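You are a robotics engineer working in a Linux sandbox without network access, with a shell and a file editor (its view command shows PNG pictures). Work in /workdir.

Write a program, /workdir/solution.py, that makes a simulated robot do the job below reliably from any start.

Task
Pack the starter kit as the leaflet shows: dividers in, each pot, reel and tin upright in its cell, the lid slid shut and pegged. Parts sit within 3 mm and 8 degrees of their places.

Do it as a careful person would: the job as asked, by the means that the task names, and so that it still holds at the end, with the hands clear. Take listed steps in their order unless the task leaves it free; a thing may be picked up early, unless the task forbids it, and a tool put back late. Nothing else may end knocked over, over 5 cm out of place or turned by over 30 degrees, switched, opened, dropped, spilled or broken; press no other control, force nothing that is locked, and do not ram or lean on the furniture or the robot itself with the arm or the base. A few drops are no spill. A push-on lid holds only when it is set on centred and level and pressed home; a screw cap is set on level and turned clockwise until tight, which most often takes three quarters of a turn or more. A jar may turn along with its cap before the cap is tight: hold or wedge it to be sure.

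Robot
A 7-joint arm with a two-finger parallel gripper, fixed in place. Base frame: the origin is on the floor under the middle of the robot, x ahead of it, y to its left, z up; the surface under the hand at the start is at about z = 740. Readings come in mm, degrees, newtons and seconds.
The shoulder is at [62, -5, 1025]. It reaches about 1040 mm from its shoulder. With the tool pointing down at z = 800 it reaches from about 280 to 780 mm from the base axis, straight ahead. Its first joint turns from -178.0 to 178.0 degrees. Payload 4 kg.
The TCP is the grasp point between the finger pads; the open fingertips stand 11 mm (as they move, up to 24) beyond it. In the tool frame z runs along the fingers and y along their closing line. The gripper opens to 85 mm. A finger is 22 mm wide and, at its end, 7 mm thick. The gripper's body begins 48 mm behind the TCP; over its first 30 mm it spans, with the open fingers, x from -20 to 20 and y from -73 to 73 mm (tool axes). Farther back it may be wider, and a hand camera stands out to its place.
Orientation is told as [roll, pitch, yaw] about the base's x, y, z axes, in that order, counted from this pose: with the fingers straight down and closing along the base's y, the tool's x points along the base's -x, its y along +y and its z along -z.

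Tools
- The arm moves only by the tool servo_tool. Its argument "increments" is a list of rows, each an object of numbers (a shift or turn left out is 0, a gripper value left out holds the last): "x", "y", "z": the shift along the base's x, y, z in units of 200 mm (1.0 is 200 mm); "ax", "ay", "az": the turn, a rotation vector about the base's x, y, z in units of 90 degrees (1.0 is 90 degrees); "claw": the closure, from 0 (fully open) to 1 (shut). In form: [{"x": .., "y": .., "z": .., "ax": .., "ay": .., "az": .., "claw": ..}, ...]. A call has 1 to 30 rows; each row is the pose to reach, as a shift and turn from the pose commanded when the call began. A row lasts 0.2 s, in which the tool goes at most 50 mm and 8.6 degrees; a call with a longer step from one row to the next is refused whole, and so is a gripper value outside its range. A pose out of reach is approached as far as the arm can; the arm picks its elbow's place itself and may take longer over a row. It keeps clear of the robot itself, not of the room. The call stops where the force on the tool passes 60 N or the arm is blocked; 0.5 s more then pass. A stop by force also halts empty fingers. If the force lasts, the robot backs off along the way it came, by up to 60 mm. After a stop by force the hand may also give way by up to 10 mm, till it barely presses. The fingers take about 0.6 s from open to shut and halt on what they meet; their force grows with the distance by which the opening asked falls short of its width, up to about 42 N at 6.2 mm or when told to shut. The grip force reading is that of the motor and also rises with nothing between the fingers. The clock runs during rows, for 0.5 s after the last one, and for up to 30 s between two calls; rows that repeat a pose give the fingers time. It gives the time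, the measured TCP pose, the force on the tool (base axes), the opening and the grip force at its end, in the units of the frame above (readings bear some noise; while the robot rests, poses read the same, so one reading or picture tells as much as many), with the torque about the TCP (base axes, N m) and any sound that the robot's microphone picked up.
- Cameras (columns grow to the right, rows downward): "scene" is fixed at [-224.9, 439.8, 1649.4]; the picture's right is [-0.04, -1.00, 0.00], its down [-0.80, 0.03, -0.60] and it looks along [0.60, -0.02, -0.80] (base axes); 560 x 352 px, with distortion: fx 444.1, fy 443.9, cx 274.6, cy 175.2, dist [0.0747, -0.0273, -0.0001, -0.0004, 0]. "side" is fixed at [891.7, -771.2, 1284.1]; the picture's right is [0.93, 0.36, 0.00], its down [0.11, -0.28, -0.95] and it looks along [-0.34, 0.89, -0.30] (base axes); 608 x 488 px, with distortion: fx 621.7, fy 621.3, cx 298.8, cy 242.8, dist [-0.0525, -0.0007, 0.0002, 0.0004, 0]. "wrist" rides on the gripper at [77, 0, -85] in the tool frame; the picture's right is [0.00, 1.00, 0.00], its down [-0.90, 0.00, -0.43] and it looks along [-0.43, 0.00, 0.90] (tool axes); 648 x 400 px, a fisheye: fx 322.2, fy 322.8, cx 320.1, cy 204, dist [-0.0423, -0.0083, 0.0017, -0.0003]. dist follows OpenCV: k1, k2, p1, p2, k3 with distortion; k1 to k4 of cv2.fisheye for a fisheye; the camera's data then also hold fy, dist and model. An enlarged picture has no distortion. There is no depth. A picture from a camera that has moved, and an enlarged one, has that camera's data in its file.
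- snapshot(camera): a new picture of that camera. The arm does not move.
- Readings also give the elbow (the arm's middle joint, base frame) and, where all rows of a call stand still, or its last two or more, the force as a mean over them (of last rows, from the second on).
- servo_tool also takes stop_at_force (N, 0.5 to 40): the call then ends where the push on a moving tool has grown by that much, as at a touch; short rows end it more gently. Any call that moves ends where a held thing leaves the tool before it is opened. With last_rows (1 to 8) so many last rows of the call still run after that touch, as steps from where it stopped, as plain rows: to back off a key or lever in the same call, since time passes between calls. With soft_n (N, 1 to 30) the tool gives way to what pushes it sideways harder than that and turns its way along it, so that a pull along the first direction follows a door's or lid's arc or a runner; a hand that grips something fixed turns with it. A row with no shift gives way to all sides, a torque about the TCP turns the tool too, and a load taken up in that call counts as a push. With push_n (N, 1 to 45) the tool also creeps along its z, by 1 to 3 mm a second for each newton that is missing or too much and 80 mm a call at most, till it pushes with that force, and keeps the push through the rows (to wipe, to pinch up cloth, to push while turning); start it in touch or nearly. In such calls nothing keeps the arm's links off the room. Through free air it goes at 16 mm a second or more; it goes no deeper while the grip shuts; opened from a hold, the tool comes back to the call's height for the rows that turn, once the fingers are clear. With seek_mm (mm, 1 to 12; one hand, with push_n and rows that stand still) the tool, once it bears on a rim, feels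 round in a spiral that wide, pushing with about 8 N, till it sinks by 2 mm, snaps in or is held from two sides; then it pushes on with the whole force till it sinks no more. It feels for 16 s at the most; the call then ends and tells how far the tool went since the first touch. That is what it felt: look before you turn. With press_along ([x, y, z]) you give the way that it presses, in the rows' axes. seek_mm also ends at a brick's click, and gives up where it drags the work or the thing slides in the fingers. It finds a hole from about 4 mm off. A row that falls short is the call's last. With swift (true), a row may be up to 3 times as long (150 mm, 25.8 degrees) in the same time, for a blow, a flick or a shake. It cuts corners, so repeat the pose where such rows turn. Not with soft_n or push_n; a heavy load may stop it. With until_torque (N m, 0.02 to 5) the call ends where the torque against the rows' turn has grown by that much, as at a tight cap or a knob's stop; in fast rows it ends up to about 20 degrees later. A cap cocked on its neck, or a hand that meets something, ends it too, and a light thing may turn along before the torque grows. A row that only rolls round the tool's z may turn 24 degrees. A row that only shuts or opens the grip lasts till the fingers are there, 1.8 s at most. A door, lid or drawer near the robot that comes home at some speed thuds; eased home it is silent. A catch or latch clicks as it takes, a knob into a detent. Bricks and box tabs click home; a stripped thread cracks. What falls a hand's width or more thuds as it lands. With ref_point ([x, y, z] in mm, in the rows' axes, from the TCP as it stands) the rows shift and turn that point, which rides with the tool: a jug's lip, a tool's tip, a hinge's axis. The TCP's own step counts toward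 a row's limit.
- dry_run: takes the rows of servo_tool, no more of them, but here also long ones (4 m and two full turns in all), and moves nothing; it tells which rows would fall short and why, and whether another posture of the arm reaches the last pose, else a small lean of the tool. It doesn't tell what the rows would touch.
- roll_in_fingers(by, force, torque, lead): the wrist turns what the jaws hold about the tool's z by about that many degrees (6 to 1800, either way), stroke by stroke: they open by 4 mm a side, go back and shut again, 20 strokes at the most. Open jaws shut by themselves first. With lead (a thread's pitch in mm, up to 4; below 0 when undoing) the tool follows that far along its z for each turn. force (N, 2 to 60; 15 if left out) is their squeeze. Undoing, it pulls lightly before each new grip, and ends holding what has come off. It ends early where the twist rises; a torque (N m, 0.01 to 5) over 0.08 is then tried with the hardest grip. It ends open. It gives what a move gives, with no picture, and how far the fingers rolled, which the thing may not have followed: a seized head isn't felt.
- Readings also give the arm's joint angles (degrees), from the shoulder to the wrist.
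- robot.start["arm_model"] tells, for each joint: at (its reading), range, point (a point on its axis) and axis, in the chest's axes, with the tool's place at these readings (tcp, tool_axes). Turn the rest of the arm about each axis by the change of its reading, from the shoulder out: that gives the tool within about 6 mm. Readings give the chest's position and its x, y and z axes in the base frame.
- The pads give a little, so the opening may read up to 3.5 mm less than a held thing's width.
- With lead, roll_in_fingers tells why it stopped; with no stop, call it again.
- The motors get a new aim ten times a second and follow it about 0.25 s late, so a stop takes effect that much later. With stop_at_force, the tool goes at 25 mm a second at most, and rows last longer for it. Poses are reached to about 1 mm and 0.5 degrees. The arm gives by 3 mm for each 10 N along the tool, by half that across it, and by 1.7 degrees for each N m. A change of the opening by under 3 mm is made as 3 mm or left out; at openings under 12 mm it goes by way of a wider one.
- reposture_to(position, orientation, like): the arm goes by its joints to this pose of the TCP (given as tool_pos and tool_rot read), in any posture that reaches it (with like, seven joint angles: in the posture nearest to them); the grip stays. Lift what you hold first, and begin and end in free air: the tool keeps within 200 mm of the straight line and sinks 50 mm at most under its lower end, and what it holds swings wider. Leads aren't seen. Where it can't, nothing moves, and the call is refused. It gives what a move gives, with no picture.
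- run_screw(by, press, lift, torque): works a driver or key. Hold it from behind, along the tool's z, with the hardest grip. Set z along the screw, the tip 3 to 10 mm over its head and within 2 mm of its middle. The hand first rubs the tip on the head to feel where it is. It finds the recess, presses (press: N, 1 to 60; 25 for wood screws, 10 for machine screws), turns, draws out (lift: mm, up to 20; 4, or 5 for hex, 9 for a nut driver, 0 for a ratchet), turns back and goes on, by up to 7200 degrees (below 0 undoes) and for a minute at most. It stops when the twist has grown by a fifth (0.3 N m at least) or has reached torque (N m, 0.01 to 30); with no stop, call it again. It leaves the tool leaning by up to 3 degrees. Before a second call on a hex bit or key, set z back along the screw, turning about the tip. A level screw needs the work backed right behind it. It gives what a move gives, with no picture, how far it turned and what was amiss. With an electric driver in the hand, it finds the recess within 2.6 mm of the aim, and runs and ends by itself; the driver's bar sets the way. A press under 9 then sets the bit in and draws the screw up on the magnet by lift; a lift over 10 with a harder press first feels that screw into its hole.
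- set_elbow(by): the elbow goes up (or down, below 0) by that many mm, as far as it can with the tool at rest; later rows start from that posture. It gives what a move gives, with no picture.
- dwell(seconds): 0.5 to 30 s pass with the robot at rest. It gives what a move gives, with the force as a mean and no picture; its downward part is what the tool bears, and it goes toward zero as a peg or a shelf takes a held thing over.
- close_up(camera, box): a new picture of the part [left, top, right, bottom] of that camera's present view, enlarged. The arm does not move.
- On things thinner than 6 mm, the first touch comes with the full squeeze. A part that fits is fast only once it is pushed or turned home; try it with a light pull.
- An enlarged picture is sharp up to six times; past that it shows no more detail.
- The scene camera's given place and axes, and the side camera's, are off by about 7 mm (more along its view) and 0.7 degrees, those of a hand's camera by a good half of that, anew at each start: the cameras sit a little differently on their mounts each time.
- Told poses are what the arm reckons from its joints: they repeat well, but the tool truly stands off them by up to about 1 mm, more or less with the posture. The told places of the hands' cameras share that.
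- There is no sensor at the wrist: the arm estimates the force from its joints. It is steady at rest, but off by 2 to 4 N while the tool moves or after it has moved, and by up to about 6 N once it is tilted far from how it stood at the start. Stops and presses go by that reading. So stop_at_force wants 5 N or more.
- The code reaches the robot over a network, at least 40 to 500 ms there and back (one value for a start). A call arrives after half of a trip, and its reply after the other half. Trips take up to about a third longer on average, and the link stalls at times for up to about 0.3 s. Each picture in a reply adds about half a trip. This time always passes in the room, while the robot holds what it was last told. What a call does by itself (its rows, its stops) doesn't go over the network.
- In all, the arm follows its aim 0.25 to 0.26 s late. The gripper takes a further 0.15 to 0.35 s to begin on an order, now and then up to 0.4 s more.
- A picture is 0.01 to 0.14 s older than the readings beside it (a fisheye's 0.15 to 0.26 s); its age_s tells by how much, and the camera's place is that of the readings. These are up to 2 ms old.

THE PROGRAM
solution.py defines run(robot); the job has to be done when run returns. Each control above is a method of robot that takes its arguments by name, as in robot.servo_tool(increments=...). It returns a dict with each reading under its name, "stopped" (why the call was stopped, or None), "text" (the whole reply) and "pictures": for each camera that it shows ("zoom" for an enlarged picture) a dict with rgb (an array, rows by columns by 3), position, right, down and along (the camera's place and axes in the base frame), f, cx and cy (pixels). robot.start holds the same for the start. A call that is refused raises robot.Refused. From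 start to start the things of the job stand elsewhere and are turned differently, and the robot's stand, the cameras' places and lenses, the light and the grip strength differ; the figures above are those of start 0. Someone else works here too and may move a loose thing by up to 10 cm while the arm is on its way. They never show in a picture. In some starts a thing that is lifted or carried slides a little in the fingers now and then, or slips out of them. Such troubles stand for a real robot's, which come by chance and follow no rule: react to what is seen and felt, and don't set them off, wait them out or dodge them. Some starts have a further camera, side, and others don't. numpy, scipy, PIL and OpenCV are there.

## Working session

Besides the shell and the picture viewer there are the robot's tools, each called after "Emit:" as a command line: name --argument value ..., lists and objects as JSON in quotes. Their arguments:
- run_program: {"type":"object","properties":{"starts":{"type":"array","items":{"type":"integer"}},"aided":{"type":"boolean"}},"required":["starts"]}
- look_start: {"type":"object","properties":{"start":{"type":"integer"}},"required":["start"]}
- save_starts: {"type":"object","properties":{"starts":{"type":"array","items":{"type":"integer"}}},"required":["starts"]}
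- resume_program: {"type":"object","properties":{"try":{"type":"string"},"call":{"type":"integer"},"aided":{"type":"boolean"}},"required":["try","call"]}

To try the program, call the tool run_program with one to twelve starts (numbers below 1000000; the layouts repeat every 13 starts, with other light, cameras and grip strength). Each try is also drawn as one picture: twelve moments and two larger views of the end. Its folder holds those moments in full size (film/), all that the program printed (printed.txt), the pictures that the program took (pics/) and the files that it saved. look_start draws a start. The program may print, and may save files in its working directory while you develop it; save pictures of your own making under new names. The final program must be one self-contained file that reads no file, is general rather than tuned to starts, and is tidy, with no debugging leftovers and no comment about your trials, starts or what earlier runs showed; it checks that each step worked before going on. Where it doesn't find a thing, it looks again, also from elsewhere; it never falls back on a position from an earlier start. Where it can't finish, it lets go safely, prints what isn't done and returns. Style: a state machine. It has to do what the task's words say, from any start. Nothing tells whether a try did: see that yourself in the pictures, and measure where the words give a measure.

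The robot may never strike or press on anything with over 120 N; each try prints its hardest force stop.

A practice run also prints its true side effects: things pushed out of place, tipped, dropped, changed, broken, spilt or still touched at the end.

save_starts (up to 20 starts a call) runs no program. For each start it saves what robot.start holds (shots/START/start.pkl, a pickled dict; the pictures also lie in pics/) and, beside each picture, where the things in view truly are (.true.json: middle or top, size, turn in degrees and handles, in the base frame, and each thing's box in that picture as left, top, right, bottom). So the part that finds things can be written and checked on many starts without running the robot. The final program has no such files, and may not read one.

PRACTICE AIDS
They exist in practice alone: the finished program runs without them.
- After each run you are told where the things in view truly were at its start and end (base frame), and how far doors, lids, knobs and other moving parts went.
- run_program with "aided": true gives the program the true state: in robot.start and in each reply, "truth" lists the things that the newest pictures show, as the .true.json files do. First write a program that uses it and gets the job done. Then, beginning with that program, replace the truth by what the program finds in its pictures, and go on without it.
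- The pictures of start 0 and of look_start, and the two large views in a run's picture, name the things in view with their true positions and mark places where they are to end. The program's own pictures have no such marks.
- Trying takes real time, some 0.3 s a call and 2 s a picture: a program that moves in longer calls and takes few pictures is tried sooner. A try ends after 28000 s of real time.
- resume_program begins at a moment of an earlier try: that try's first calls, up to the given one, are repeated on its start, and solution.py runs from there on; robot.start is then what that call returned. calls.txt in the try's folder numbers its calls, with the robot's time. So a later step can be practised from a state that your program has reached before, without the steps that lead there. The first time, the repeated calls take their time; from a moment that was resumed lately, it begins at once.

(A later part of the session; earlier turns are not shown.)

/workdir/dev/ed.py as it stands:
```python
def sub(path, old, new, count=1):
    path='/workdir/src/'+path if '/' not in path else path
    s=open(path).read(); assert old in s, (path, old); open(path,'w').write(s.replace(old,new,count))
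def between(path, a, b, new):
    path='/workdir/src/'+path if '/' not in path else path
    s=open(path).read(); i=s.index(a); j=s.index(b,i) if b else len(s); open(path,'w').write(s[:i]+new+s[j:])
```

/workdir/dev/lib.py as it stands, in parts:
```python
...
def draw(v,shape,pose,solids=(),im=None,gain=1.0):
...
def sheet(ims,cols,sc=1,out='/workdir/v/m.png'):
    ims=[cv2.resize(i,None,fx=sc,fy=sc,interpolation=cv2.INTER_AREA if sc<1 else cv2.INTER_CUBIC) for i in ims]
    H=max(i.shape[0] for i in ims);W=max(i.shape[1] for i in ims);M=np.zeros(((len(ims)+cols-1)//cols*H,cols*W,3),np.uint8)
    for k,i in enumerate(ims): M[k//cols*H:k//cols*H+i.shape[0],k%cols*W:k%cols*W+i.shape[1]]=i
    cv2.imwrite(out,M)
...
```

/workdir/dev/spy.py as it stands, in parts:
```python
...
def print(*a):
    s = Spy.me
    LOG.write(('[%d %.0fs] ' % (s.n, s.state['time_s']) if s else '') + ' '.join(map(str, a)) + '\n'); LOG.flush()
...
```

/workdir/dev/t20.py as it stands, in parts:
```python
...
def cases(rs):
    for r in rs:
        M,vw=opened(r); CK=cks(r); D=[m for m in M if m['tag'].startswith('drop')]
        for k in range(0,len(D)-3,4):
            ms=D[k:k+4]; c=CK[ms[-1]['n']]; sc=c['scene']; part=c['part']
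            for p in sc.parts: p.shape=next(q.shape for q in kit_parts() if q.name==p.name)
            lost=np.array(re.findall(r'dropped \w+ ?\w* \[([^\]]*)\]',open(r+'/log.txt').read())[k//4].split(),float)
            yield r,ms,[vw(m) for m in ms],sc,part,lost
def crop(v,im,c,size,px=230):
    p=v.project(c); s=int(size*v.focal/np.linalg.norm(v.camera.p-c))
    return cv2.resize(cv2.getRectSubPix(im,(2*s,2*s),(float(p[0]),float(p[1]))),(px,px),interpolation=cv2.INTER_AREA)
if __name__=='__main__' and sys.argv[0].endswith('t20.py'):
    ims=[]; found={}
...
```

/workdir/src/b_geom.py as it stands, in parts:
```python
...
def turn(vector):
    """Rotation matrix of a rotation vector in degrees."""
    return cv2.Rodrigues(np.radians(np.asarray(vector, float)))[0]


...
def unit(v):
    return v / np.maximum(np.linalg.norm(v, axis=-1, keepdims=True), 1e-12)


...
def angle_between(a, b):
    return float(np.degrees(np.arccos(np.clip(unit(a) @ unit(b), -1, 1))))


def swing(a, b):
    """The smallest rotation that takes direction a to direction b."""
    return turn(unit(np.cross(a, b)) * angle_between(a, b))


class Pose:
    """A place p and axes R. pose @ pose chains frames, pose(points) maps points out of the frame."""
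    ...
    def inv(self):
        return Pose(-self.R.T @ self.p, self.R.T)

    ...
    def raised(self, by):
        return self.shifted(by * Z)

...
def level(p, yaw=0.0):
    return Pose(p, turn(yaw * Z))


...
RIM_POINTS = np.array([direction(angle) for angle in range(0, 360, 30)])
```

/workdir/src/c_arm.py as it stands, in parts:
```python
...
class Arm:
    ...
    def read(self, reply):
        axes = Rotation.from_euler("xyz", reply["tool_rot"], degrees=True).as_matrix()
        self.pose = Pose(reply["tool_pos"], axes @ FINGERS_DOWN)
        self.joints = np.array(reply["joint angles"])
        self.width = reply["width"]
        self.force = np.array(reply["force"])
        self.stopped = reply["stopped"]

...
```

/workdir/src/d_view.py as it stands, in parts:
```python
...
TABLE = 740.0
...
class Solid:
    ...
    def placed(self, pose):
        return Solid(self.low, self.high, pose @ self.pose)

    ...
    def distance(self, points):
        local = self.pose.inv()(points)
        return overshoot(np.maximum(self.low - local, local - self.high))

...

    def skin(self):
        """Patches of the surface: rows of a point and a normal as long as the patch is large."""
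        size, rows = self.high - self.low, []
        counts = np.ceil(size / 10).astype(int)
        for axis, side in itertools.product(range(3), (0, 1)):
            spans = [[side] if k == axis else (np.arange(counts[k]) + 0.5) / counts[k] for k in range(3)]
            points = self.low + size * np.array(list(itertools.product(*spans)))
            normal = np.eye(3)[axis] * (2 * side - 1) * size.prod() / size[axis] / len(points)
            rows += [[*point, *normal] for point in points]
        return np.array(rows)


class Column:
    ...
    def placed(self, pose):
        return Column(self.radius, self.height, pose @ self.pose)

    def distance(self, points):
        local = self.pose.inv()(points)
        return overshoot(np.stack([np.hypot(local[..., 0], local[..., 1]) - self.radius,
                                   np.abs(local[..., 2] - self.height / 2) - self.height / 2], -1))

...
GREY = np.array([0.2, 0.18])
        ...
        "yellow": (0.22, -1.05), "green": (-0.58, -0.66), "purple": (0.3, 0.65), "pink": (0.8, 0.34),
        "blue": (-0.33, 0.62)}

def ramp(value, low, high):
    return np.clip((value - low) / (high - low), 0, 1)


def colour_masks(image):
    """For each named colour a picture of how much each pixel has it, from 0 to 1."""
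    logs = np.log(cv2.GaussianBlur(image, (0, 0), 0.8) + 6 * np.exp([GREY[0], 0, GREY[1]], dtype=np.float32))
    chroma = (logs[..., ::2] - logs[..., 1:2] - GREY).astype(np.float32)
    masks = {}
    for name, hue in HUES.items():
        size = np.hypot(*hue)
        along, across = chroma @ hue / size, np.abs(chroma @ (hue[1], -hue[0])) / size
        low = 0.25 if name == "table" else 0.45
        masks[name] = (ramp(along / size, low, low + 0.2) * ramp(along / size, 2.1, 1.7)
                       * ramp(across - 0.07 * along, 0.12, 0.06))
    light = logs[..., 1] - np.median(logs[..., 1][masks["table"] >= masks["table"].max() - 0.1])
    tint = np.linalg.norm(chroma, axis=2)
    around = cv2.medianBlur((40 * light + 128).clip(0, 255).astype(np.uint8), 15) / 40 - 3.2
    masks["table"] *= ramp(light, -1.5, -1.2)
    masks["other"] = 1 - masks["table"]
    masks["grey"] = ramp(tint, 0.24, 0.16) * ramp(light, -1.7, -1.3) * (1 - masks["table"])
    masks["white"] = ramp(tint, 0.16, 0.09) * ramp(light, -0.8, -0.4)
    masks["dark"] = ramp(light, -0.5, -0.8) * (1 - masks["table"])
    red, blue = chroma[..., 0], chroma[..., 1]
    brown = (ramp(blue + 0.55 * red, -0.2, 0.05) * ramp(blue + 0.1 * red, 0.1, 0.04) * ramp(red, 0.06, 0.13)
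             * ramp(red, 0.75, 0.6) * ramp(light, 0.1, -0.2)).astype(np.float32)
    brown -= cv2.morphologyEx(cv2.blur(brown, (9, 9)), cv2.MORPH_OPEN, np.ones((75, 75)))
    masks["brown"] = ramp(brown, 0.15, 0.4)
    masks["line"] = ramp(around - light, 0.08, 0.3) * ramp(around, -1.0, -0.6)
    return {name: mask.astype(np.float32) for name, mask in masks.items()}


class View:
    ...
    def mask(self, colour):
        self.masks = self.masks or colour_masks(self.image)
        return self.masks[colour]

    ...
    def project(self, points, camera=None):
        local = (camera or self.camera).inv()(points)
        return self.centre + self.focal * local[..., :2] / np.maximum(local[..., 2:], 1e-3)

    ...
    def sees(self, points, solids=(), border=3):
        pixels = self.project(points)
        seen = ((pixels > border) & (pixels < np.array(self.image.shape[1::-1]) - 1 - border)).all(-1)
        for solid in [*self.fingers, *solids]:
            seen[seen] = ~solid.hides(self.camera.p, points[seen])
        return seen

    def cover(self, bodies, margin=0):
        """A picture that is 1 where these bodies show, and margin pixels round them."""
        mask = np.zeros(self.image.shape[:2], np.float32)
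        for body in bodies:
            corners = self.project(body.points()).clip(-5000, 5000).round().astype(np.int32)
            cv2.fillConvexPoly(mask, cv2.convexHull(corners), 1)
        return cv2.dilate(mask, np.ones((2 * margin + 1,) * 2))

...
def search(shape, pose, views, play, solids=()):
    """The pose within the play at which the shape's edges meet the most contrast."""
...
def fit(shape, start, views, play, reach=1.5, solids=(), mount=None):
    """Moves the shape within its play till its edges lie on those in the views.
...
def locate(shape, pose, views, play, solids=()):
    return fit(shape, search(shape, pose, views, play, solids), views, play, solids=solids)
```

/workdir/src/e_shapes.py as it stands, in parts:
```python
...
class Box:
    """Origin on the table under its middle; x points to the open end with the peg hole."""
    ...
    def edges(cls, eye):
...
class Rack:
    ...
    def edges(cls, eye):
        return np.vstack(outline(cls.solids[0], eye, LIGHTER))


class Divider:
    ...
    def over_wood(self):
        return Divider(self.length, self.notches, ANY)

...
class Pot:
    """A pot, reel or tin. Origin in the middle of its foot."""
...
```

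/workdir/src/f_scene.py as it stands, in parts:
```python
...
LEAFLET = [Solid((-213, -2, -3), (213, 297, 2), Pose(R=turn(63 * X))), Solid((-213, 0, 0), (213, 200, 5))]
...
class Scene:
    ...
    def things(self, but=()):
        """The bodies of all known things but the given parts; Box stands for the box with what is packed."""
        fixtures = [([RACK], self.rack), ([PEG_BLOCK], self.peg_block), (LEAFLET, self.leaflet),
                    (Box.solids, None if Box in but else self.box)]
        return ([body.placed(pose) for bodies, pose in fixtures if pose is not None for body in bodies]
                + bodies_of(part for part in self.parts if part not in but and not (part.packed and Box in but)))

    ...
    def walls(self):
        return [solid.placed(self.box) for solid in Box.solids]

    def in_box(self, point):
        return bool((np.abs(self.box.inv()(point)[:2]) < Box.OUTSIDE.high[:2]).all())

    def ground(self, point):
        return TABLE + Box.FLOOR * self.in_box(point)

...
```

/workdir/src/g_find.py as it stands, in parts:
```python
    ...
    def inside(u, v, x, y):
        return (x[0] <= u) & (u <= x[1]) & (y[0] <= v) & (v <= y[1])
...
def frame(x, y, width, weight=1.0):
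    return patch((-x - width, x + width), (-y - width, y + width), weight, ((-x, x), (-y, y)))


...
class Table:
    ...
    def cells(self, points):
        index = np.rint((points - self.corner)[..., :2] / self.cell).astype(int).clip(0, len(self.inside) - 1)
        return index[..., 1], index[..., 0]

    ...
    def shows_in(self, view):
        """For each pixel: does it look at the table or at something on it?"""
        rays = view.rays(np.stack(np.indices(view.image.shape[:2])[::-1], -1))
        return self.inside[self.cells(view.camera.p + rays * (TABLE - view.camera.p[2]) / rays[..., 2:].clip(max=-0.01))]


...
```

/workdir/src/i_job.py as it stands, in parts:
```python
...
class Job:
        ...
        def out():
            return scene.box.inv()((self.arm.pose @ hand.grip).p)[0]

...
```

View /workdir/v/m.png

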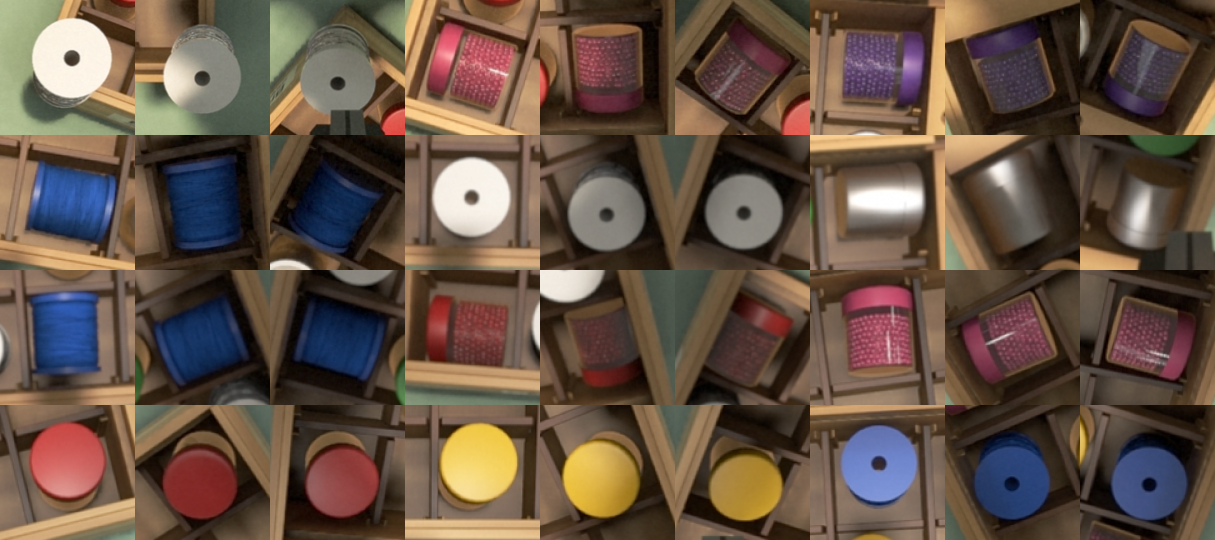

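```bash
cd /workdir; cat > src/g_hunt.py <<'EOF'


# ---------------------------------------------------------------- finding a part that has fallen

QUARTER_TURNS = Rotation.create_group("O")


def turned_about(shape, pose, rotation):
    """The pose, turned about the part's centre by a rotation in the base frame."""
    return Pose(pose(shape.centre), rotation @ pose.R) @ Pose(-shape.centre)


def turned_over(shape, pose):
    return turned_about(shape, pose, turn(180 * pose.R[:, 0]))


def lowest(shape, pose):
    """The height of the part's lowest point."""
    return min(body.placed(pose).lowest() for body in shape.bulk)


def roughness(views, skin, solids):
    """How much more speckled than the whole picture the views are on these patches of a surface."""
    values = [1.0]
    for view in views:
        points = skin[:, :3]
        points = points[((unit(view.camera.p - points) * unit(skin[:, 3:])).sum(1) > 0.5) & view.sees(points, solids)]
        grey = np.log(view.image.mean(2) + 20)
        detail = cv2.blur(np.abs(cv2.GaussianBlur(grey, (0, 0), 0.8) - cv2.GaussianBlur(grey, (0, 0), 2)), (3, 3))
        values += list(detail[tuple(view.project(points).round().astype(int).T[::-1])] / np.median(detail))
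    return float(np.mean(values))


class Hunt:
    """Finds a part that may lie any way: first by its coloured silhouette in several views, then by its edges."""

    def __init__(self, scene, part, views):
        self.scene, self.views = scene, views
        self.shape = shape = part.shape
        self.skin = np.vstack([body.skin() for body in shape.solids or shape.bulk]) - [*shape.centre, 0, 0, 0]
        others = [other for other in scene.parts if other is not part and other.pose is not None]
        known = [body.placed(other.pose) for other in others for body in other.shape.solids or other.shape.bulk]
        self.solids = scene.walls() + known
        if scene.leaflet is not None:
            known += [body.placed(scene.leaflet) for body in LEAFLET]
        self.gains = []
        for view in views:
            on_table = 1 - view.cover([Box.OUTSIDE.placed(scene.box), *scene.things([part])], 5)
            gain = np.maximum(view.mask(shape.colour), 0.8 * view.mask("other") * on_table) - 0.4
            gain = np.maximum(gain, 0.3 * view.cover(scene.walls()) - 0.4)
            gain = np.where(view.cover(known, 2), gain.clip(-0.1, 0), gain)
            gain *= (1 - view.cover(view.fingers, 3)) * scene.table.shows_in(view)
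            self.gains.append(cv2.GaussianBlur(np.pad(gain[2:-2, 2:-2], 2), (0, 0), 1.5))

    def lookups(self, points):
        for view, gain in zip(self.views, self.gains):
            index = np.rint(view.project(points)).clip(0, len(gain) - 1).astype(int)
            yield view, gain[index[..., 1], index[..., 0]]

    def seeds(self, middle, span, step):
        """The points round the middle that have the part's colour in the views that see them."""
        steps = np.arange(-span / 2, span / 2, step)
        points = np.stack(np.meshgrid(middle[0] + steps, middle[1] + steps, TABLE + np.arange(2, 105, step)), -1)
        points = points.reshape(-1, 3)
        points = points[self.scene.table.inside[self.scene.table.cells(points)]]
        gains = np.array([gain for _, gain in self.lookups(points)])
        return points[((gains > 0.1).sum(0) >= 2) & (gains.sum(0) > 0.2 * (gains != 0).sum(0))]

    def scores(self, centres, axes):
        """For each guess: the coloured area within its silhouettes less the rest, and their whole area."""
        points = self.skin[:, :3] @ axes.swapaxes(1, 2) + centres[:, None]
        score = area = 0
        for view, gain in self.lookups(points):
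            towards = (unit(view.camera.p - centres)[:, None] @ axes)[:, 0]
            shown = np.maximum(towards @ self.skin[:, 3:].T, 0) / len(self.views)
            score, area = score + (shown * gain).sum(1), area + shown.sum(1)
        return score - 20 * np.maximum(TABLE - 1 - points[..., 2].min(1), 0), area

    def guesses(self, seeds, count=4000):
        """Tries many poses at the seeds and improves the best of them. Returns those that differ."""
        if not len(seeds):
            return []
        random = np.random.default_rng(0)
        centres = seeds[random.integers(len(seeds), size=count)]
        axes = (Rotation.from_rotvec(np.outer(random.uniform(0, 2 * np.pi, count), Z))
                * Rotation.from_rotvec(random.normal(size=(count, 3)) * 0.4 * random.random((count, 1)))
                * QUARTER_TURNS[random.integers(len(QUARTER_TURNS), size=count)]).as_matrix()
        scores, _ = self.scores(centres, axes)
        spread = (self.skin[:, :3] ** 2).max(0)
        radians_per_mm = 1 / np.sqrt(spread.sum() - spread)
        for kept, size in zip(np.geomspace(150, 24, 28).astype(int), np.geomspace(12, 0.6, 28)):
            best = np.argsort(-scores)[:kept]
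            steps = random.normal(size=(kept, 12, 6)) * size * (random.random((kept, 12, 6)) < 0.5)
            steps[:, 0] = 0
            centres = (centres[best, None] + steps[..., :3] @ axes[best].swapaxes(1, 2)).reshape(-1, 3)
            axes = np.repeat(axes[best], 12, 0) @ Rotation.from_rotvec(steps[..., 3:].reshape(-1, 3) * radians_per_mm).as_matrix()
            scores, _ = self.scores(centres, axes)
            best = scores.reshape(kept, 12).argmax(1) + 12 * np.arange(kept)
            centres, axes, scores = centres[best], axes[best], scores[best]
        poses = []
        for index in np.argsort(-scores):
            pose = Pose(centres[index], axes[index]) @ Pose(-self.shape.centre)
            if all(self.apart(pose, other) > 3 for other in poses):
                poses.append(pose)
        return poses[:4]

    def apart(self, a, b):
        """How far the part's surface at one pose lies from the part at the other, at most."""
        points = b.inv()(a(self.skin[:, :3] + self.shape.centre))
        return np.abs(np.min([body.distance(points) for body in self.shape.solids or self.shape.bulk], 0)).max()

    def rests(self, pose):
        """Poses like this one in which the part lies squarely on the table or on the floor of the box."""
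        shape = self.shape
        if isinstance(shape, Divider):
            downs = [Y * np.sign(-pose.R[2, 1]), Z * np.sign(-pose.R[2, 2])]
            poses = [turned_about(shape, pose, swing(pose.R @ down, -Z)) for down in downs]
        elif isinstance(shape, Lid):
            poses = [level(pose.p, pose.yaw)]
        else:
            turns = [np.eye(3), turn(180 * X)] + [turn(yaw * Z) @ turn(90 * Y) for yaw in range(0, 360, 20)]
            turns = turns if isinstance(shape, Peg) else turns[:1] + turns[2:11]
            poses = [Pose(pose(shape.centre), axes) @ Pose(-shape.centre) for axes in turns]
        return [rest.raised(self.scene.ground(rest(shape.centre)) - lowest(shape, rest)) for rest in poses]

    def merit(self, pose, share):
        score, area = self.scores(pose(self.shape.centre)[None], pose.R[None])
        return share + float(score[0] / area[0])

    def find(self, guesses):
        """The pose that fits best, and its merit: the share of its edges plus that of its colour."""
        shape = self.shape.over_wood() if isinstance(self.shape, Divider) else self.shape
        turns = np.degrees(1 / np.sqrt(np.ptp(self.skin[:, :3], axis=0) ** 2 @ (1 - np.eye(3)) / 4))
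        found = []
        for guess in guesses:
            pose, share = fit(shape, guess, self.views, 4 * np.r_[1, 1, 1, turns], 3, self.solids)
            found.append((self.merit(pose, share), pose, share, 'free'))
        for rest in self.rests(max(found, key=lambda entry: entry[0])[1]) + self.rests(guesses[0]) * (not isinstance(shape, (Pot, Peg))):
            upward = np.abs(rest.R[2]) > 0.9
            pose, share = locate(shape, rest, self.views, 6 * np.r_[~upward, upward * turns.clip(0, 2)], self.solids)
            found.append((self.merit(pose, share) + 0.08, pose, share, 'rest'))
        self.all = found
        return max(found, key=lambda entry: entry[0])
EOF
cat > /tmp/e.py <<'EOF'
exec(open('/workdir/dev/ed.py').read())
sub('d_view.py', """    def skin(self):
        \"\"\"Patches""", """    def lowest(self):
        return self.points()[:, 2].min()

    def skin(self):
        \"\"\"Patches""")
sub('d_view.py', """    def skin(self):
        radius, height = self.radius, self.height
""", """    def lowest(self):
        up = self.pose.R[2]
        return self.pose.p[2] + min(0, self.height * up[2]) - self.radius * np.hypot(*up[:2])

    def hides(self, eye, points):
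        \"\"\"For each point: does the cylinder lie between it and the eye, as far as the nearest 100 mm show?\"\"\"
        way = points + np.multiply.outer(np.arange(4, 100, 6.0), unit(eye - points))
        return (self.distance(way) < -0.5).any(0)

    def skin(self):
        radius, height = self.radius, self.height
""")
EOF
python /tmp/e.py
cat > dev/t23.py <<'EOF'
exec(open('/workdir/dev/t20.py').read().split("if __name__")[0])
ims=[]; found={}
for r,ms,V,sc,part,lost in cases(sys.argv[1:]):
    for p in sc.parts:
        if (r,sc.parts.index(p)) in found: p.pose=found[r,sc.parts.index(p)]
    t0=time.time(); h=Hunt(sc,part,V); S=h.seeds(lost,400,4); G=h.guesses(S); t1=time.time()
    if not G: print(r,part.name,'none'); continue
    merit,Q,sh,kind=h.find(G); t2=time.time(); shape=part.shape.over_wood() if isinstance(part.shape,Divider) else part.shape
    found[r,sc.parts.index(part)]=Q
    ts=[t for t in ms[-1]['truth'] if part.name.split()[0] in t['name']]; t=min(ts,key=lambda t:np.linalg.norm(Q(shape.centre)-t['centre']))
    print(r[-2:],part.name[:6],len(G),'%.0f %.0fs'%(t1-t0,t2-t1),kind,'m %.2f sh %.2f'%(merit,sh),'e %.0f'%min(np.linalg.norm(P(shape.centre)-t['centre']) for P in G),(Q(shape.centre)-t['centre']).round(1),'tilt %.0f true %d'%(angle_between(Q.R[:,2],Z),t['tilt']),'z',t['centre'][2],'box' if sc.in_box(Q.p) else '')
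    ims.append(crop(V[1],draw(V[1],shape,Q,h.solids,gain=1.4),Q(shape.centre),shape.length*.65 if isinstance(shape,Divider) else 40))
sheet(ims,6)
EOF
python dev/t23.py runs/020_*
```

```text
67 short  2 1 1s rest m 1.21 sh 0.86 e 3 [-0.3  0.6  0. ] tilt 0 true 0 z 754.0 
67 short  4 1 1s rest m 1.23 sh 0.80 e 2 [0.1 0.9 0. ] tilt 90 true 90 z 750.0 box
67 short  4 1 1s rest m 1.11 sh 0.78 e 7 [ 0.3  1.  -3. ] tilt 90 true 90 z 753.0 box
68 short  4 1 1s rest m 0.86 sh 0.65 e 6 [-0.2  0.   0. ] tilt 0 true 0 z 762.0 box
68 short  4 1 1s free m 1.25 sh 0.72 e 2 [ 0.6 -0.3 -0.2] tilt 91 true 90 z 755.0 
68 short  4 1 1s rest m 1.12 sh 0.53 e 6 [  1.6   1.7 -14. ] tilt 90 true 94 z 764.0 box
69 long d 4 2 1s rest m 0.90 sh 0.83 e 9 [ 0.7 -0.8  0. ] tilt 0 true 0 z 762.0 box
69 short  4 1 1s rest m 1.21 sh 0.86 e 140 [103.8 -79.7 -31. ] tilt 90 true 82 z 781.0 box
69 short  4 1 1s free m 1.04 sh 0.83 e 3 [ 0.2 -0.8 -0.3] tilt 1 true 0 z 767.0 
69 short  2 1 1s free m 1.42 sh 0.89 e 2 [ 0.9 -0.6 -0.9] tilt 96 true 90 z 746.0 
70 long d 4 2 1s rest m 0.64 sh 0.44 e 76 [ 22.1  30.1 -67. ] tilt 90 true 0 z 817.0 box
70 short  4 1 1s free m 1.26 sh 0.74 e 49 [-45.5 -14.6 -16.5] tilt 92 true 0 z 821.0 box
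70 short  4 1 1s free m 1.15 sh 0.77 e 75 [ 69.4  12.9 -16.4] tilt 91 true 0 z 821.0 box
70 short  4 1 1s rest m 0.85 sh 0.43 e 6 [-14.7   1.2 -33. ] tilt 90 true 90 z 783.0 box
71 short  4 1 1s free m 1.28 sh 0.86 e 4 [ 0.4  0.7 -2.5] tilt 103 true 112 z 752.0 
71 short  3 1 1s rest m 1.42 sh 0.85 e 2 [-0.2  0.3  0. ] tilt 90 true 90 z 750.0 box
71 short  4 1 1s rest m 1.48 sh 0.91 e 4 [-0.2  0.   0. ] tilt 90 true 90 z 750.0 box
73 long d 4 2 1s free m 1.39 sh 0.87 e 7 [0.3 0.6 0.3] tilt 90 true 87 z 773.0 box
73 short  4 1 1s rest m 0.79 sh 0.57 e 17 [-11.2 -13.2 -14. ] tilt 90 true 48 z 764.0 box
73 short  3 1 1s free m 1.17 sh 0.89 e 3 [0.6 0.2 0.1] tilt 81 true 82 z 776.0 box
73 short  4 1 1s rest m 1.38 sh 0.94 e 2 [0.5 0.2 0. ] tilt 0 true 0 z 754.0 
```

View /workdir/v/m.png

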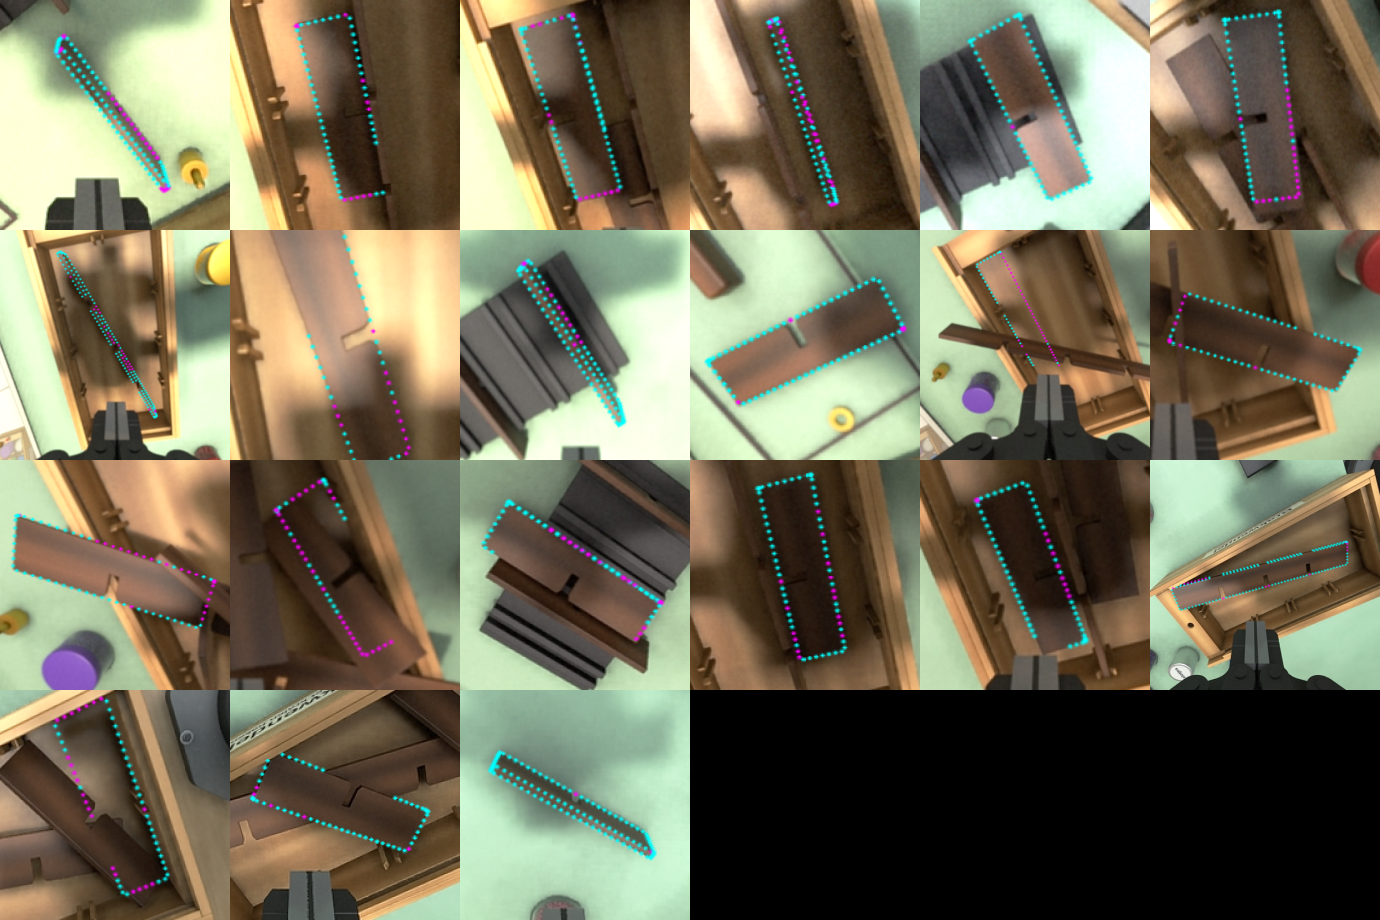

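```bash
cd /workdir; cat > /tmp/e.py <<'EOF'
exec(open('/workdir/dev/ed.py').read())
between('g_hunt.py', "    def guesses(self, seeds, count=4000):", "        random = np.random.default_rng(0)", '''    def guesses(self, middle, span, step):
        """Likely poses round the middle. What one round has explained doesn't count in the next."""
        gains, poses = self.gains, []
        for _ in range(3):
            found = self.climb(self.seeds(middle, span, step))
            bodies = [body.placed(pose) for pose in found[:1] for body in self.shape.solids or self.shape.bulk]
            self.gains = [np.where(view.cover(bodies, 2), gain.clip(max=-0.1), gain)
                          for view, gain in zip(self.views, self.gains)]
            poses += found
        self.gains = gains
        return poses

    def climb(self, seeds, count=4000):
        """Tries many poses at the seeds and improves the best of them. Returns those that differ."""
        if not len(seeds):
            return []
''')
sub('g_hunt.py', "return poses[:4]", "return poses[:3]")
sub('g_hunt.py', """        for rest in self.rests(max(found, key=lambda entry: entry[0])[1]) + self.rests(guesses[0]) * (not isinstance(shape, (Pot, Peg))):
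""", """        for rest in self.rests(max(found, key=lambda entry: entry[0])[1]):
""")
EOF
python /tmp/e.py; sed -i 's/S=h.seeds(lost,400,4); G=h.guesses(S)/G=h.guesses(lost,400,4)/' dev/t23.py; python dev/t23.py runs/020_start7[03] runs/020_start6[79] | cut -c1-110; python dev/t23.py runs/021_*
```

```text
70 long d 9 5 1s free m 0.99 sh 0.83 e 4 [-0.7  1.2 -0.2] tilt 1 true 0 z 817.0 box
70 short  9 2 1s free m 1.05 sh 0.69 e 55 [ 62.4  -2.1 -16.5] tilt 86 true 0 z 821.0 box
70 short  9 2 1s free m 1.00 sh 0.68 e 41 [-38.2  -0.2 -15.9] tilt 90 true 0 z 821.0 box
70 short  9 2 1s rest m 0.66 sh 0.21 e 11 [ 10.3   5.  -21. ] tilt 180 true 90 z 783.0 box
73 long d 9 3 1s free m 1.38 sh 0.86 e 9 [0.4 0.7 0.2] tilt 90 true 87 z 773.0 box
73 short  9 2 1s rest m 0.79 sh 0.57 e 17 [-11.2 -13.2 -14. ] tilt 90 true 48 z 764.0 box
73 short  9 2 1s free m 1.17 sh 0.89 e 2 [0.6 0.1 0.2] tilt 81 true 82 z 776.0 box
73 short  8 2 1s rest m 1.37 sh 0.92 e 2 [0.5 0.2 0. ] tilt 180 true 0 z 754.0 
67 short  2 1 0s rest m 1.21 sh 0.86 e 3 [-0.3  0.6  0. ] tilt 0 true 0 z 754.0 
67 short  9 2 1s rest m 1.23 sh 0.80 e 2 [0.1 0.9 0. ] tilt 90 true 90 z 750.0 box
67 short  9 2 1s rest m 1.11 sh 0.78 e 7 [ 0.3  1.  -3. ] tilt 90 true 90 z 753.0 box
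69 long d 9 3 1s rest m 0.90 sh 0.83 e 9 [ 0.7 -0.8  0. ] tilt 0 true 0 z 762.0 box
69 short  9 2 1s rest m 1.21 sh 0.86 e 19 [103.8 -79.7 -31. ] tilt 90 true 82 z 781.0 box
69 short  3 1 0s free m 1.04 sh 0.82 e 3 [ 0.1 -0.8 -0.2] tilt 1 true 0 z 767.0 
69 short  5 2 0s free m 1.42 sh 0.89 e 2 [ 0.9 -0.6 -0.9] tilt 96 true 90 z 746.0 
67 green  3 1 1s rest m 1.22 sh 0.82 e 1 [0.1 0.3 0. ] tilt 0 true 0 z 760.0 
67 white  9 2 2s free m 0.57 sh 0.31 e 4 [ 0.5 -2.3 -3.8] tilt 79 true 0 z 823.0 box
67 pink p 9 2 2s rest m 0.87 sh 0.77 e 7 [-1.3  0.3  0. ] tilt 90 true 90 z 767.0 box
67 purple 9 2 1s rest m 0.97 sh 0.73 e 7 [-194.7   44.9   -8. ] tilt 90 true 90 z 767.0 
67 blue r 9 2 1s free m 0.26 sh 0.11 e 103 [-96.2 -48.5  38. ] tilt 98 true 90 z 767.0 
70 white  9 2 2s free m 1.11 sh 0.80 e 5 [-0.7  3.5  2. ] tilt 10 true 0 z 768.0 box
70 clasp  3 1 1s rest m 0.50 sh 0.37 e 17 [19.5 -2.   1. ] tilt 0 true 90 z 767.0 box
70 yellow 2 1 1s rest m 1.17 sh 0.73 e 2 [-0.1  0.1  0. ] tilt 0 true 0 z 760.0 
70 purple 5 2 1s rest m 1.35 sh 0.79 e 3 [-0.5  0.5  0. ] tilt 0 true 0 z 760.0 
70 blue r 5 2 1s free m 0.79 sh 0.63 e 19 [-186.1   97.7   -9.8] tilt 12 true 90 z 767.0 
70 red po 9 2 1s rest m 0.76 sh 0.71 e 5 [-0.5  1.9  0. ] tilt 90 true 90 z 767.0 box
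75 green  9 2 2s rest m 1.18 sh 0.78 e 3 [1.4 0.5 0. ] tilt 0 true 0 z 760.0 
75 pink p 3 1 1s rest m 1.12 sh 0.83 e 7 [1.9 0.6 0. ] tilt 90 true 90 z 767.0 box
75 red po 3 1 1s rest m 1.10 sh 0.79 e 6 [0.5 0.5 0. ] tilt 0 true 0 z 768.0 box
75 yellow 9 2 1s rest m 1.15 sh 0.84 e 4 [0.9 0.  0. ] tilt 0 true 0 z 768.0 box
75 blue r 3 1 1s free m 1.18 sh 0.84 e 4 [ 1.3 -0.2  1. ] tilt 2 true 0 z 768.0 box
```

View /workdir/v/m.png

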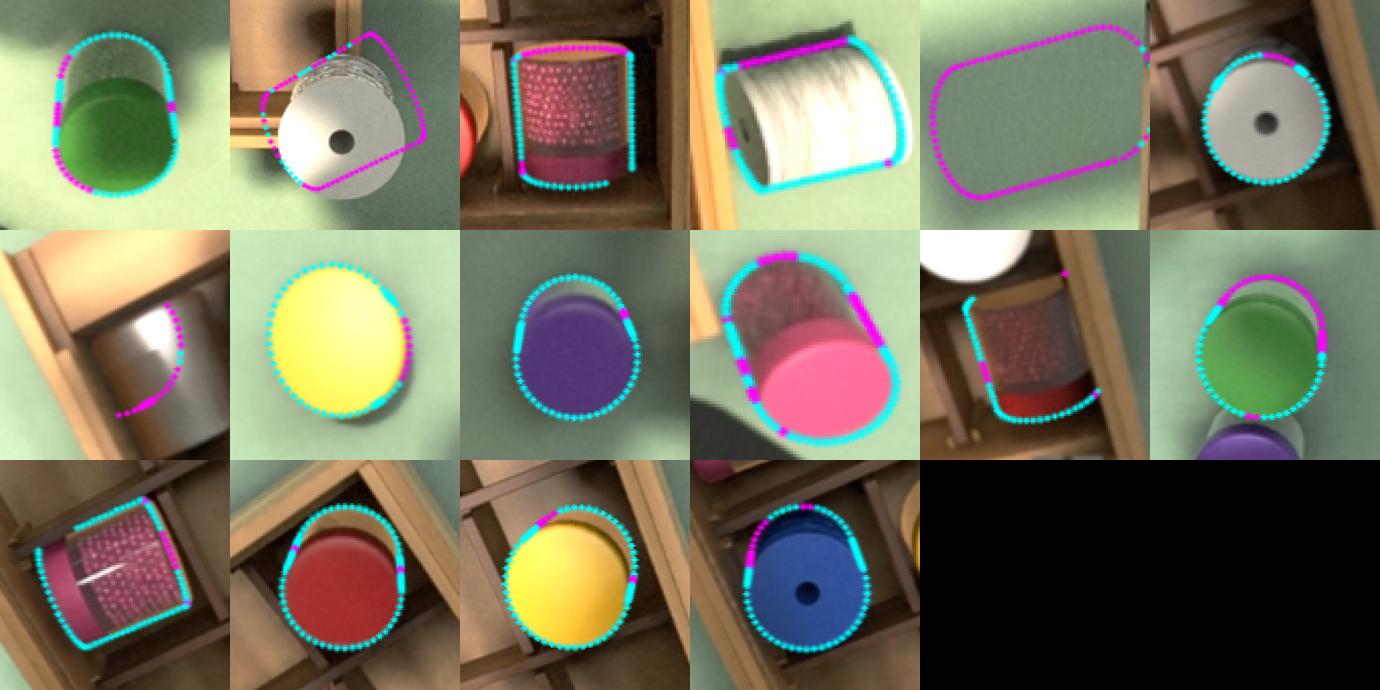

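```bash
cd /workdir; cat > /tmp/t.py <<'EOF'
exec(open('/workdir/dev/t20.py').read().split("if __name__")[0])
for r,ms,V,sc,part,lost in cases(sorted(glob.glob('runs/021_*'))):
    ts=[t for t in ms[-1]['truth'] if part.name.split()[0] in t['name']]
    if not ts or ts[0]['tilt']<45: continue
    c=np.array(ts[0]['centre'],float); out=[]
    for v in V:
        logs=np.log(cv2.GaussianBlur(v.image,(0,0),0.8)+6*np.exp([GREY[0],0,GREY[1]],dtype=np.float32)); ch=logs[...,::2]-logs[...,1:2]-GREY
        pts=c+np.vstack([k*RIM_POINTS for k in (4,8,12)])+10*Z; ix=tuple(v.project(pts).round().astype(int).T[::-1])
        out.append('%s %.2f'%(np.median(ch[ix],0),v.mask(part.shape.colour.replace('white','grey'))[ix].mean()))
    print(part.name,*out)
EOF
python /tmp/t.py
```

```text
pink pot [0.78 0.25] 0.86 [0.57 0.23] 0.77 [0.39 0.15] 0.26 [0.46 0.16] 0.49
purple pot [0.22 0.56] 0.93 [0.13 0.4 ] 0.56 [0.07 0.3 ] 0.15 [0.08 0.33] 0.17
blue reel [-0.78  0.9 ] 0.00 [-0.93  0.88] 0.00 [-0.88  0.89] 0.03 [-0.9   0.88] 0.00
clasp tin [-0.01  0.05] 0.94 [ 0.06 -0.03] 0.83 [ 0.04 -0.  ] 0.94 [ 0.04 -0.  ] 0.88
blue reel [-0.79  0.89] 0.00 [-0.87  0.84] 0.00 [-0.86  0.84] 0.00 [-0.86  0.87] 0.00
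red pot [ 0.77 -0.  ] 0.97 [ 0.5 -0. ] 0.28 [ 0.44 -0.01] 0.12 [ 0.49 -0.01] 0.24
pink pot [0.86 0.28] 0.96 [0.68 0.23] 0.88 [0.63 0.19] 0.77 [0.63 0.2 ] 0.84
```

```bash
cd /workdir; cat > /tmp/e.py <<'EOF'
exec(open('/workdir/dev/ed.py').read())
sub('d_view.py', '"blue": (-0.33, 0.62)', '"blue": (-0.45, 0.65)')
sub('d_view.py', """        low = 0.25 if name == "table" else 0.45
""", """        low, spread = (0.25 if name == "table" else 0.45), (0.25 if name == "blue" else 0.07)
""")
sub('d_view.py', "ramp(across - 0.07 * along, 0.12, 0.06))", "ramp(across - spread * along, 0.12, 0.06))")
sub('g_hunt.py', """            gain = np.maximum(view.mask(shape.colour), 0.8 * view.mask("other") * on_table) - 0.4
""", """            likely = 0.8 * view.mask("dark") if shape.colour == "brown" else 0.45 * view.mask("other")
            gain = np.maximum(view.mask(shape.colour.replace("white", "grey")), likely * on_table) - 0.4
""")
between('g_hunt.py', "    def rests(self, pose):", None, '''    def squared(self, pose):
        """Poses like this one in which the part stands or lies level."""
        shape = self.shape
        if isinstance(shape, Divider):
            downs = [Y * np.copysign(1, -pose.R[2, 1]), Z * np.copysign(1, -pose.R[2, 2])]
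            return [turned_about(shape, pose, swing(pose.R @ down, -Z)) for down in downs]
        if isinstance(shape, Lid):
            return [turned_about(shape, pose, swing(pose.R[:, 2], Z))]
        turns = [np.eye(3)] + [turn(yaw * Z) @ turn(90 * Y) for yaw in range(0, 180, 20)]
        poses = [Pose(pose(shape.centre), axes) @ Pose(-shape.centre) for axes in turns]
        return poses + [turned_over(shape, pose) for pose in poses if isinstance(shape, Peg)]

    def in_cells(self):
        """The ways in which a pot may stand or lie in the empty cells."""
        cells = [self.scene.box @ pot.home for pot in self.scene.pots if not pot.packed]
        return [cell @ Pose(Pot.centre, turn(tip)) @ Pose(-Pot.centre) for cell in cells for tip in (0 * X, 90 * X, 90 * Y)]

    def fitted(self, pose, play, bonus=0.0):
        """The pose fitted to the edges, and its merit: the share of its edges plus that of its colour."""
        shape = self.shape.over_wood() if isinstance(self.shape, Divider) else self.shape
        if np.count_nonzero(play) < 5:
            pose = search(shape, pose, self.views, play, self.solids)
        pose, share = fit(shape, pose, self.views, play, 1.5 if np.count_nonzero(play) < 5 else 3, self.solids)
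        score, area = self.scores(pose(shape.centre)[None], pose.R[None])
        return share + float(score[0] / area[0]) + bonus, pose, share, np.count_nonzero(play)

    def resting(self, pose):
        """Fits a level pose; near the table or the floor of the box it is taken to rest there."""
        gap = lowest(self.shape, pose) - self.scene.ground(pose(self.shape.centre))
        upward = np.abs(pose.R[2]) > 0.9
        spin = upward * self.turns.clip(0, 2) * (not upward[2] or isinstance(self.shape, (Divider, Lid)))
        if gap < 9:
            return self.fitted(pose.raised(-gap), 6 * np.r_[~upward, spin], 0.12)
        return self.fitted(pose, 6 * np.r_[1, 1, 1, spin], 0.06)

    def find(self, guesses):
        """The best fit, as (merit, pose)."""
        found = [self.fitted(guess, 4 * np.r_[1, 1, 1, self.turns]) for guess in guesses]
        poses = [pose for _, best, *_ in sorted(found, key=lambda entry: -entry[0])[:2] for pose in self.squared(best)]
        found += [self.resting(pose) for pose in poses + (self.in_cells() if isinstance(self.shape, Pot) else [])]
        self.all = found
        return max(found, key=lambda entry: entry[0])
''')
sub('g_hunt.py', """        spread = (self.skin[:, :3] ** 2).max(0)
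        radians_per_mm = 1 / np.sqrt(spread.sum() - spread)
""", "")
sub('g_hunt.py', """            axes = np.repeat(axes[best], 12, 0) @ Rotation.from_rotvec(steps[..., 3:].reshape(-1, 3) * radians_per_mm).as_matrix()
""", """            twists = Rotation.from_rotvec(steps[..., 3:].reshape(-1, 3) * self.turns, degrees=True)
            axes = np.repeat(axes[best], 12, 0) @ twists.as_matrix()
""")
sub('g_hunt.py', """        others = [other for other in scene.parts if other is not part""", """        spread = (self.skin[:, :3] ** 2).max(0)
        self.turns = np.degrees(1 / np.sqrt(spread.sum() - spread))  # about each axis: what moves its ends by 1 mm
        others = [other for other in scene.parts if other is not part""")
EOF
python /tmp/e.py; python dev/t23.py runs/020_* | cut -c1-110; python dev/t23.py runs/021_*
```

```text
67 short  3 1 1s 3 m 1.22 sh 0.86 e 2 [-0.3  0.6  0. ] tilt 0 true 0 z 754.0 
67 short  9 2 1s 3 m 1.27 sh 0.80 e 2 [0.1 1.  0. ] tilt 90 true 90 z 750.0 box
67 short  9 3 1s 3 m 1.19 sh 0.81 e 7 [ 0.1  0.9 -3. ] tilt 90 true 90 z 753.0 box
68 short  9 2 1s 3 m 0.91 sh 0.65 e 4 [-0.2 -0.   0. ] tilt 0 true 0 z 762.0 box
68 short  9 2 1s 4 m 1.30 sh 0.70 e 2 [ 0.7 -0.4 -0.1] tilt 90 true 90 z 755.0 
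68 short  9 2 1s 6 m 1.11 sh 0.66 e 53 [-2.4 46.8 24.1] tilt 97 true 0 z 762.0 box
69 long d 9 4 2s 3 m 0.94 sh 0.83 e 9 [ 0.7 -0.8  0. ] tilt 0 true 0 z 762.0 box
69 short  9 2 1s 3 m 1.22 sh 0.83 e 19 [103.8 -79.7 -31. ] tilt 90 true 82 z 781.0 box
69 short  3 1 1s 4 m 1.05 sh 0.80 e 3 [ 0.1 -0.8 -0.2] tilt 180 true 0 z 767.0 
69 short  6 2 1s 6 m 1.48 sh 0.95 e 2 [ 1.1 -0.6 -0.3] tilt 89 true 90 z 746.0 
70 long d 9 4 1s 4 m 1.12 sh 0.91 e 9 [-0.5  0.8 -0.3] tilt 0 true 0 z 817.0 box
70 short  9 2 1s 4 m 1.09 sh 0.68 e 47 [-45.4 -14.8 -17.1] tilt 90 true 0 z 821.0 box
70 short  9 2 1s 4 m 1.16 sh 0.75 e 73 [ 69.3  12.8 -16.3] tilt 90 true 0 z 821.0 box
70 short  9 2 1s 4 m 0.73 sh 0.25 e 13 [6.3 3.9 1.9] tilt 180 true 90 z 783.0 box
71 short  6 2 1s 6 m 1.27 sh 0.82 e 4 [-0.7 -0.1  1.7] tilt 70 true 112 z 752.0 
71 short  9 2 1s 3 m 1.43 sh 0.82 e 2 [-0.1  0.3  0. ] tilt 90 true 90 z 750.0 box
71 short  9 2 1s 3 m 1.52 sh 0.91 e 4 [-0.2  0.   0. ] tilt 90 true 90 z 750.0 box
73 long d 9 4 1s 6 m 1.38 sh 0.86 e 10 [ 0.3  0.7 -0.1] tilt 85 true 87 z 773.0 box
73 short  9 2 1s 3 m 0.83 sh 0.57 e 16 [-11.2 -13.2 -14. ] tilt 90 true 48 z 764.0 box
73 short  9 3 1s 6 m 1.16 sh 0.88 e 2 [0.6 0.1 0.1] tilt 80 true 82 z 776.0 box
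73 short  8 2 1s 3 m 1.40 sh 0.92 e 2 [0.5 0.2 0. ] tilt 180 true 0 z 754.0 
67 green  2 1 3s 2 m 1.26 sh 0.82 e 1 [0.1 0.3 0. ] tilt 0 true 0 z 760.0 
67 white  4 2 4s 3 m 1.44 sh 0.93 e 2 [ 0.2 -0.3 -0.3] tilt 0 true 0 z 823.0 box
67 pink p 3 1 4s 3 m 0.96 sh 0.80 e 4 [-1.3  0.4  0. ] tilt 90 true 90 z 767.0 box
67 purple 3 1 3s 3 m 0.92 sh 0.78 e 6 [ 1.2 -1.4  0. ] tilt 90 true 90 z 767.0 box
67 blue r 3 1 4s 3 m 1.06 sh 0.64 e 6 [-0.1 -0.5  0. ] tilt 90 true 90 z 767.0 box
70 white  7 2 6s 3 m 1.30 sh 0.85 e 5 [0.1 0.8 2.2] tilt 0 true 0 z 768.0 box
70 clasp  9 2 4s 3 m 0.92 sh 0.66 e 6 [-1.3  0.9  0. ] tilt 90 true 90 z 767.0 box
70 yellow 1 1 2s 2 m 1.14 sh 0.72 e 3 [-0.1  0.1  0. ] tilt 0 true 0 z 760.0 
70 purple 1 1 2s 2 m 1.36 sh 0.80 e 1 [-0.5  0.5  0. ] tilt 0 true 0 z 760.0 
70 blue r 2 1 4s 3 m 1.24 sh 0.75 e 3 [-1.   1.8  0. ] tilt 90 true 90 z 767.0 box
70 red po 9 2 4s 3 m 0.83 sh 0.78 e 5 [ 79.4 -63.3   0. ] tilt 90 true 90 z 767.0 box
75 green  3 1 3s 2 m 1.22 sh 0.78 e 3 [1.4 0.4 0. ] tilt 0 true 0 z 760.0 
75 pink p 3 1 4s 3 m 1.16 sh 0.83 e 7 [1.9 0.6 0. ] tilt 90 true 90 z 767.0 box
75 red po 3 1 4s 2 m 1.14 sh 0.79 e 6 [0.5 0.5 0. ] tilt 0 true 0 z 768.0 box
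75 yellow 6 2 5s 2 m 1.20 sh 0.84 e 4 [ 0.9 -0.   0. ] tilt 0 true 0 z 768.0 box
75 blue r 3 1 4s 2 m 1.25 sh 0.76 e 4 [ 1.2 -0.1  0. ] tilt 0 true 0 z 768.0 box
```

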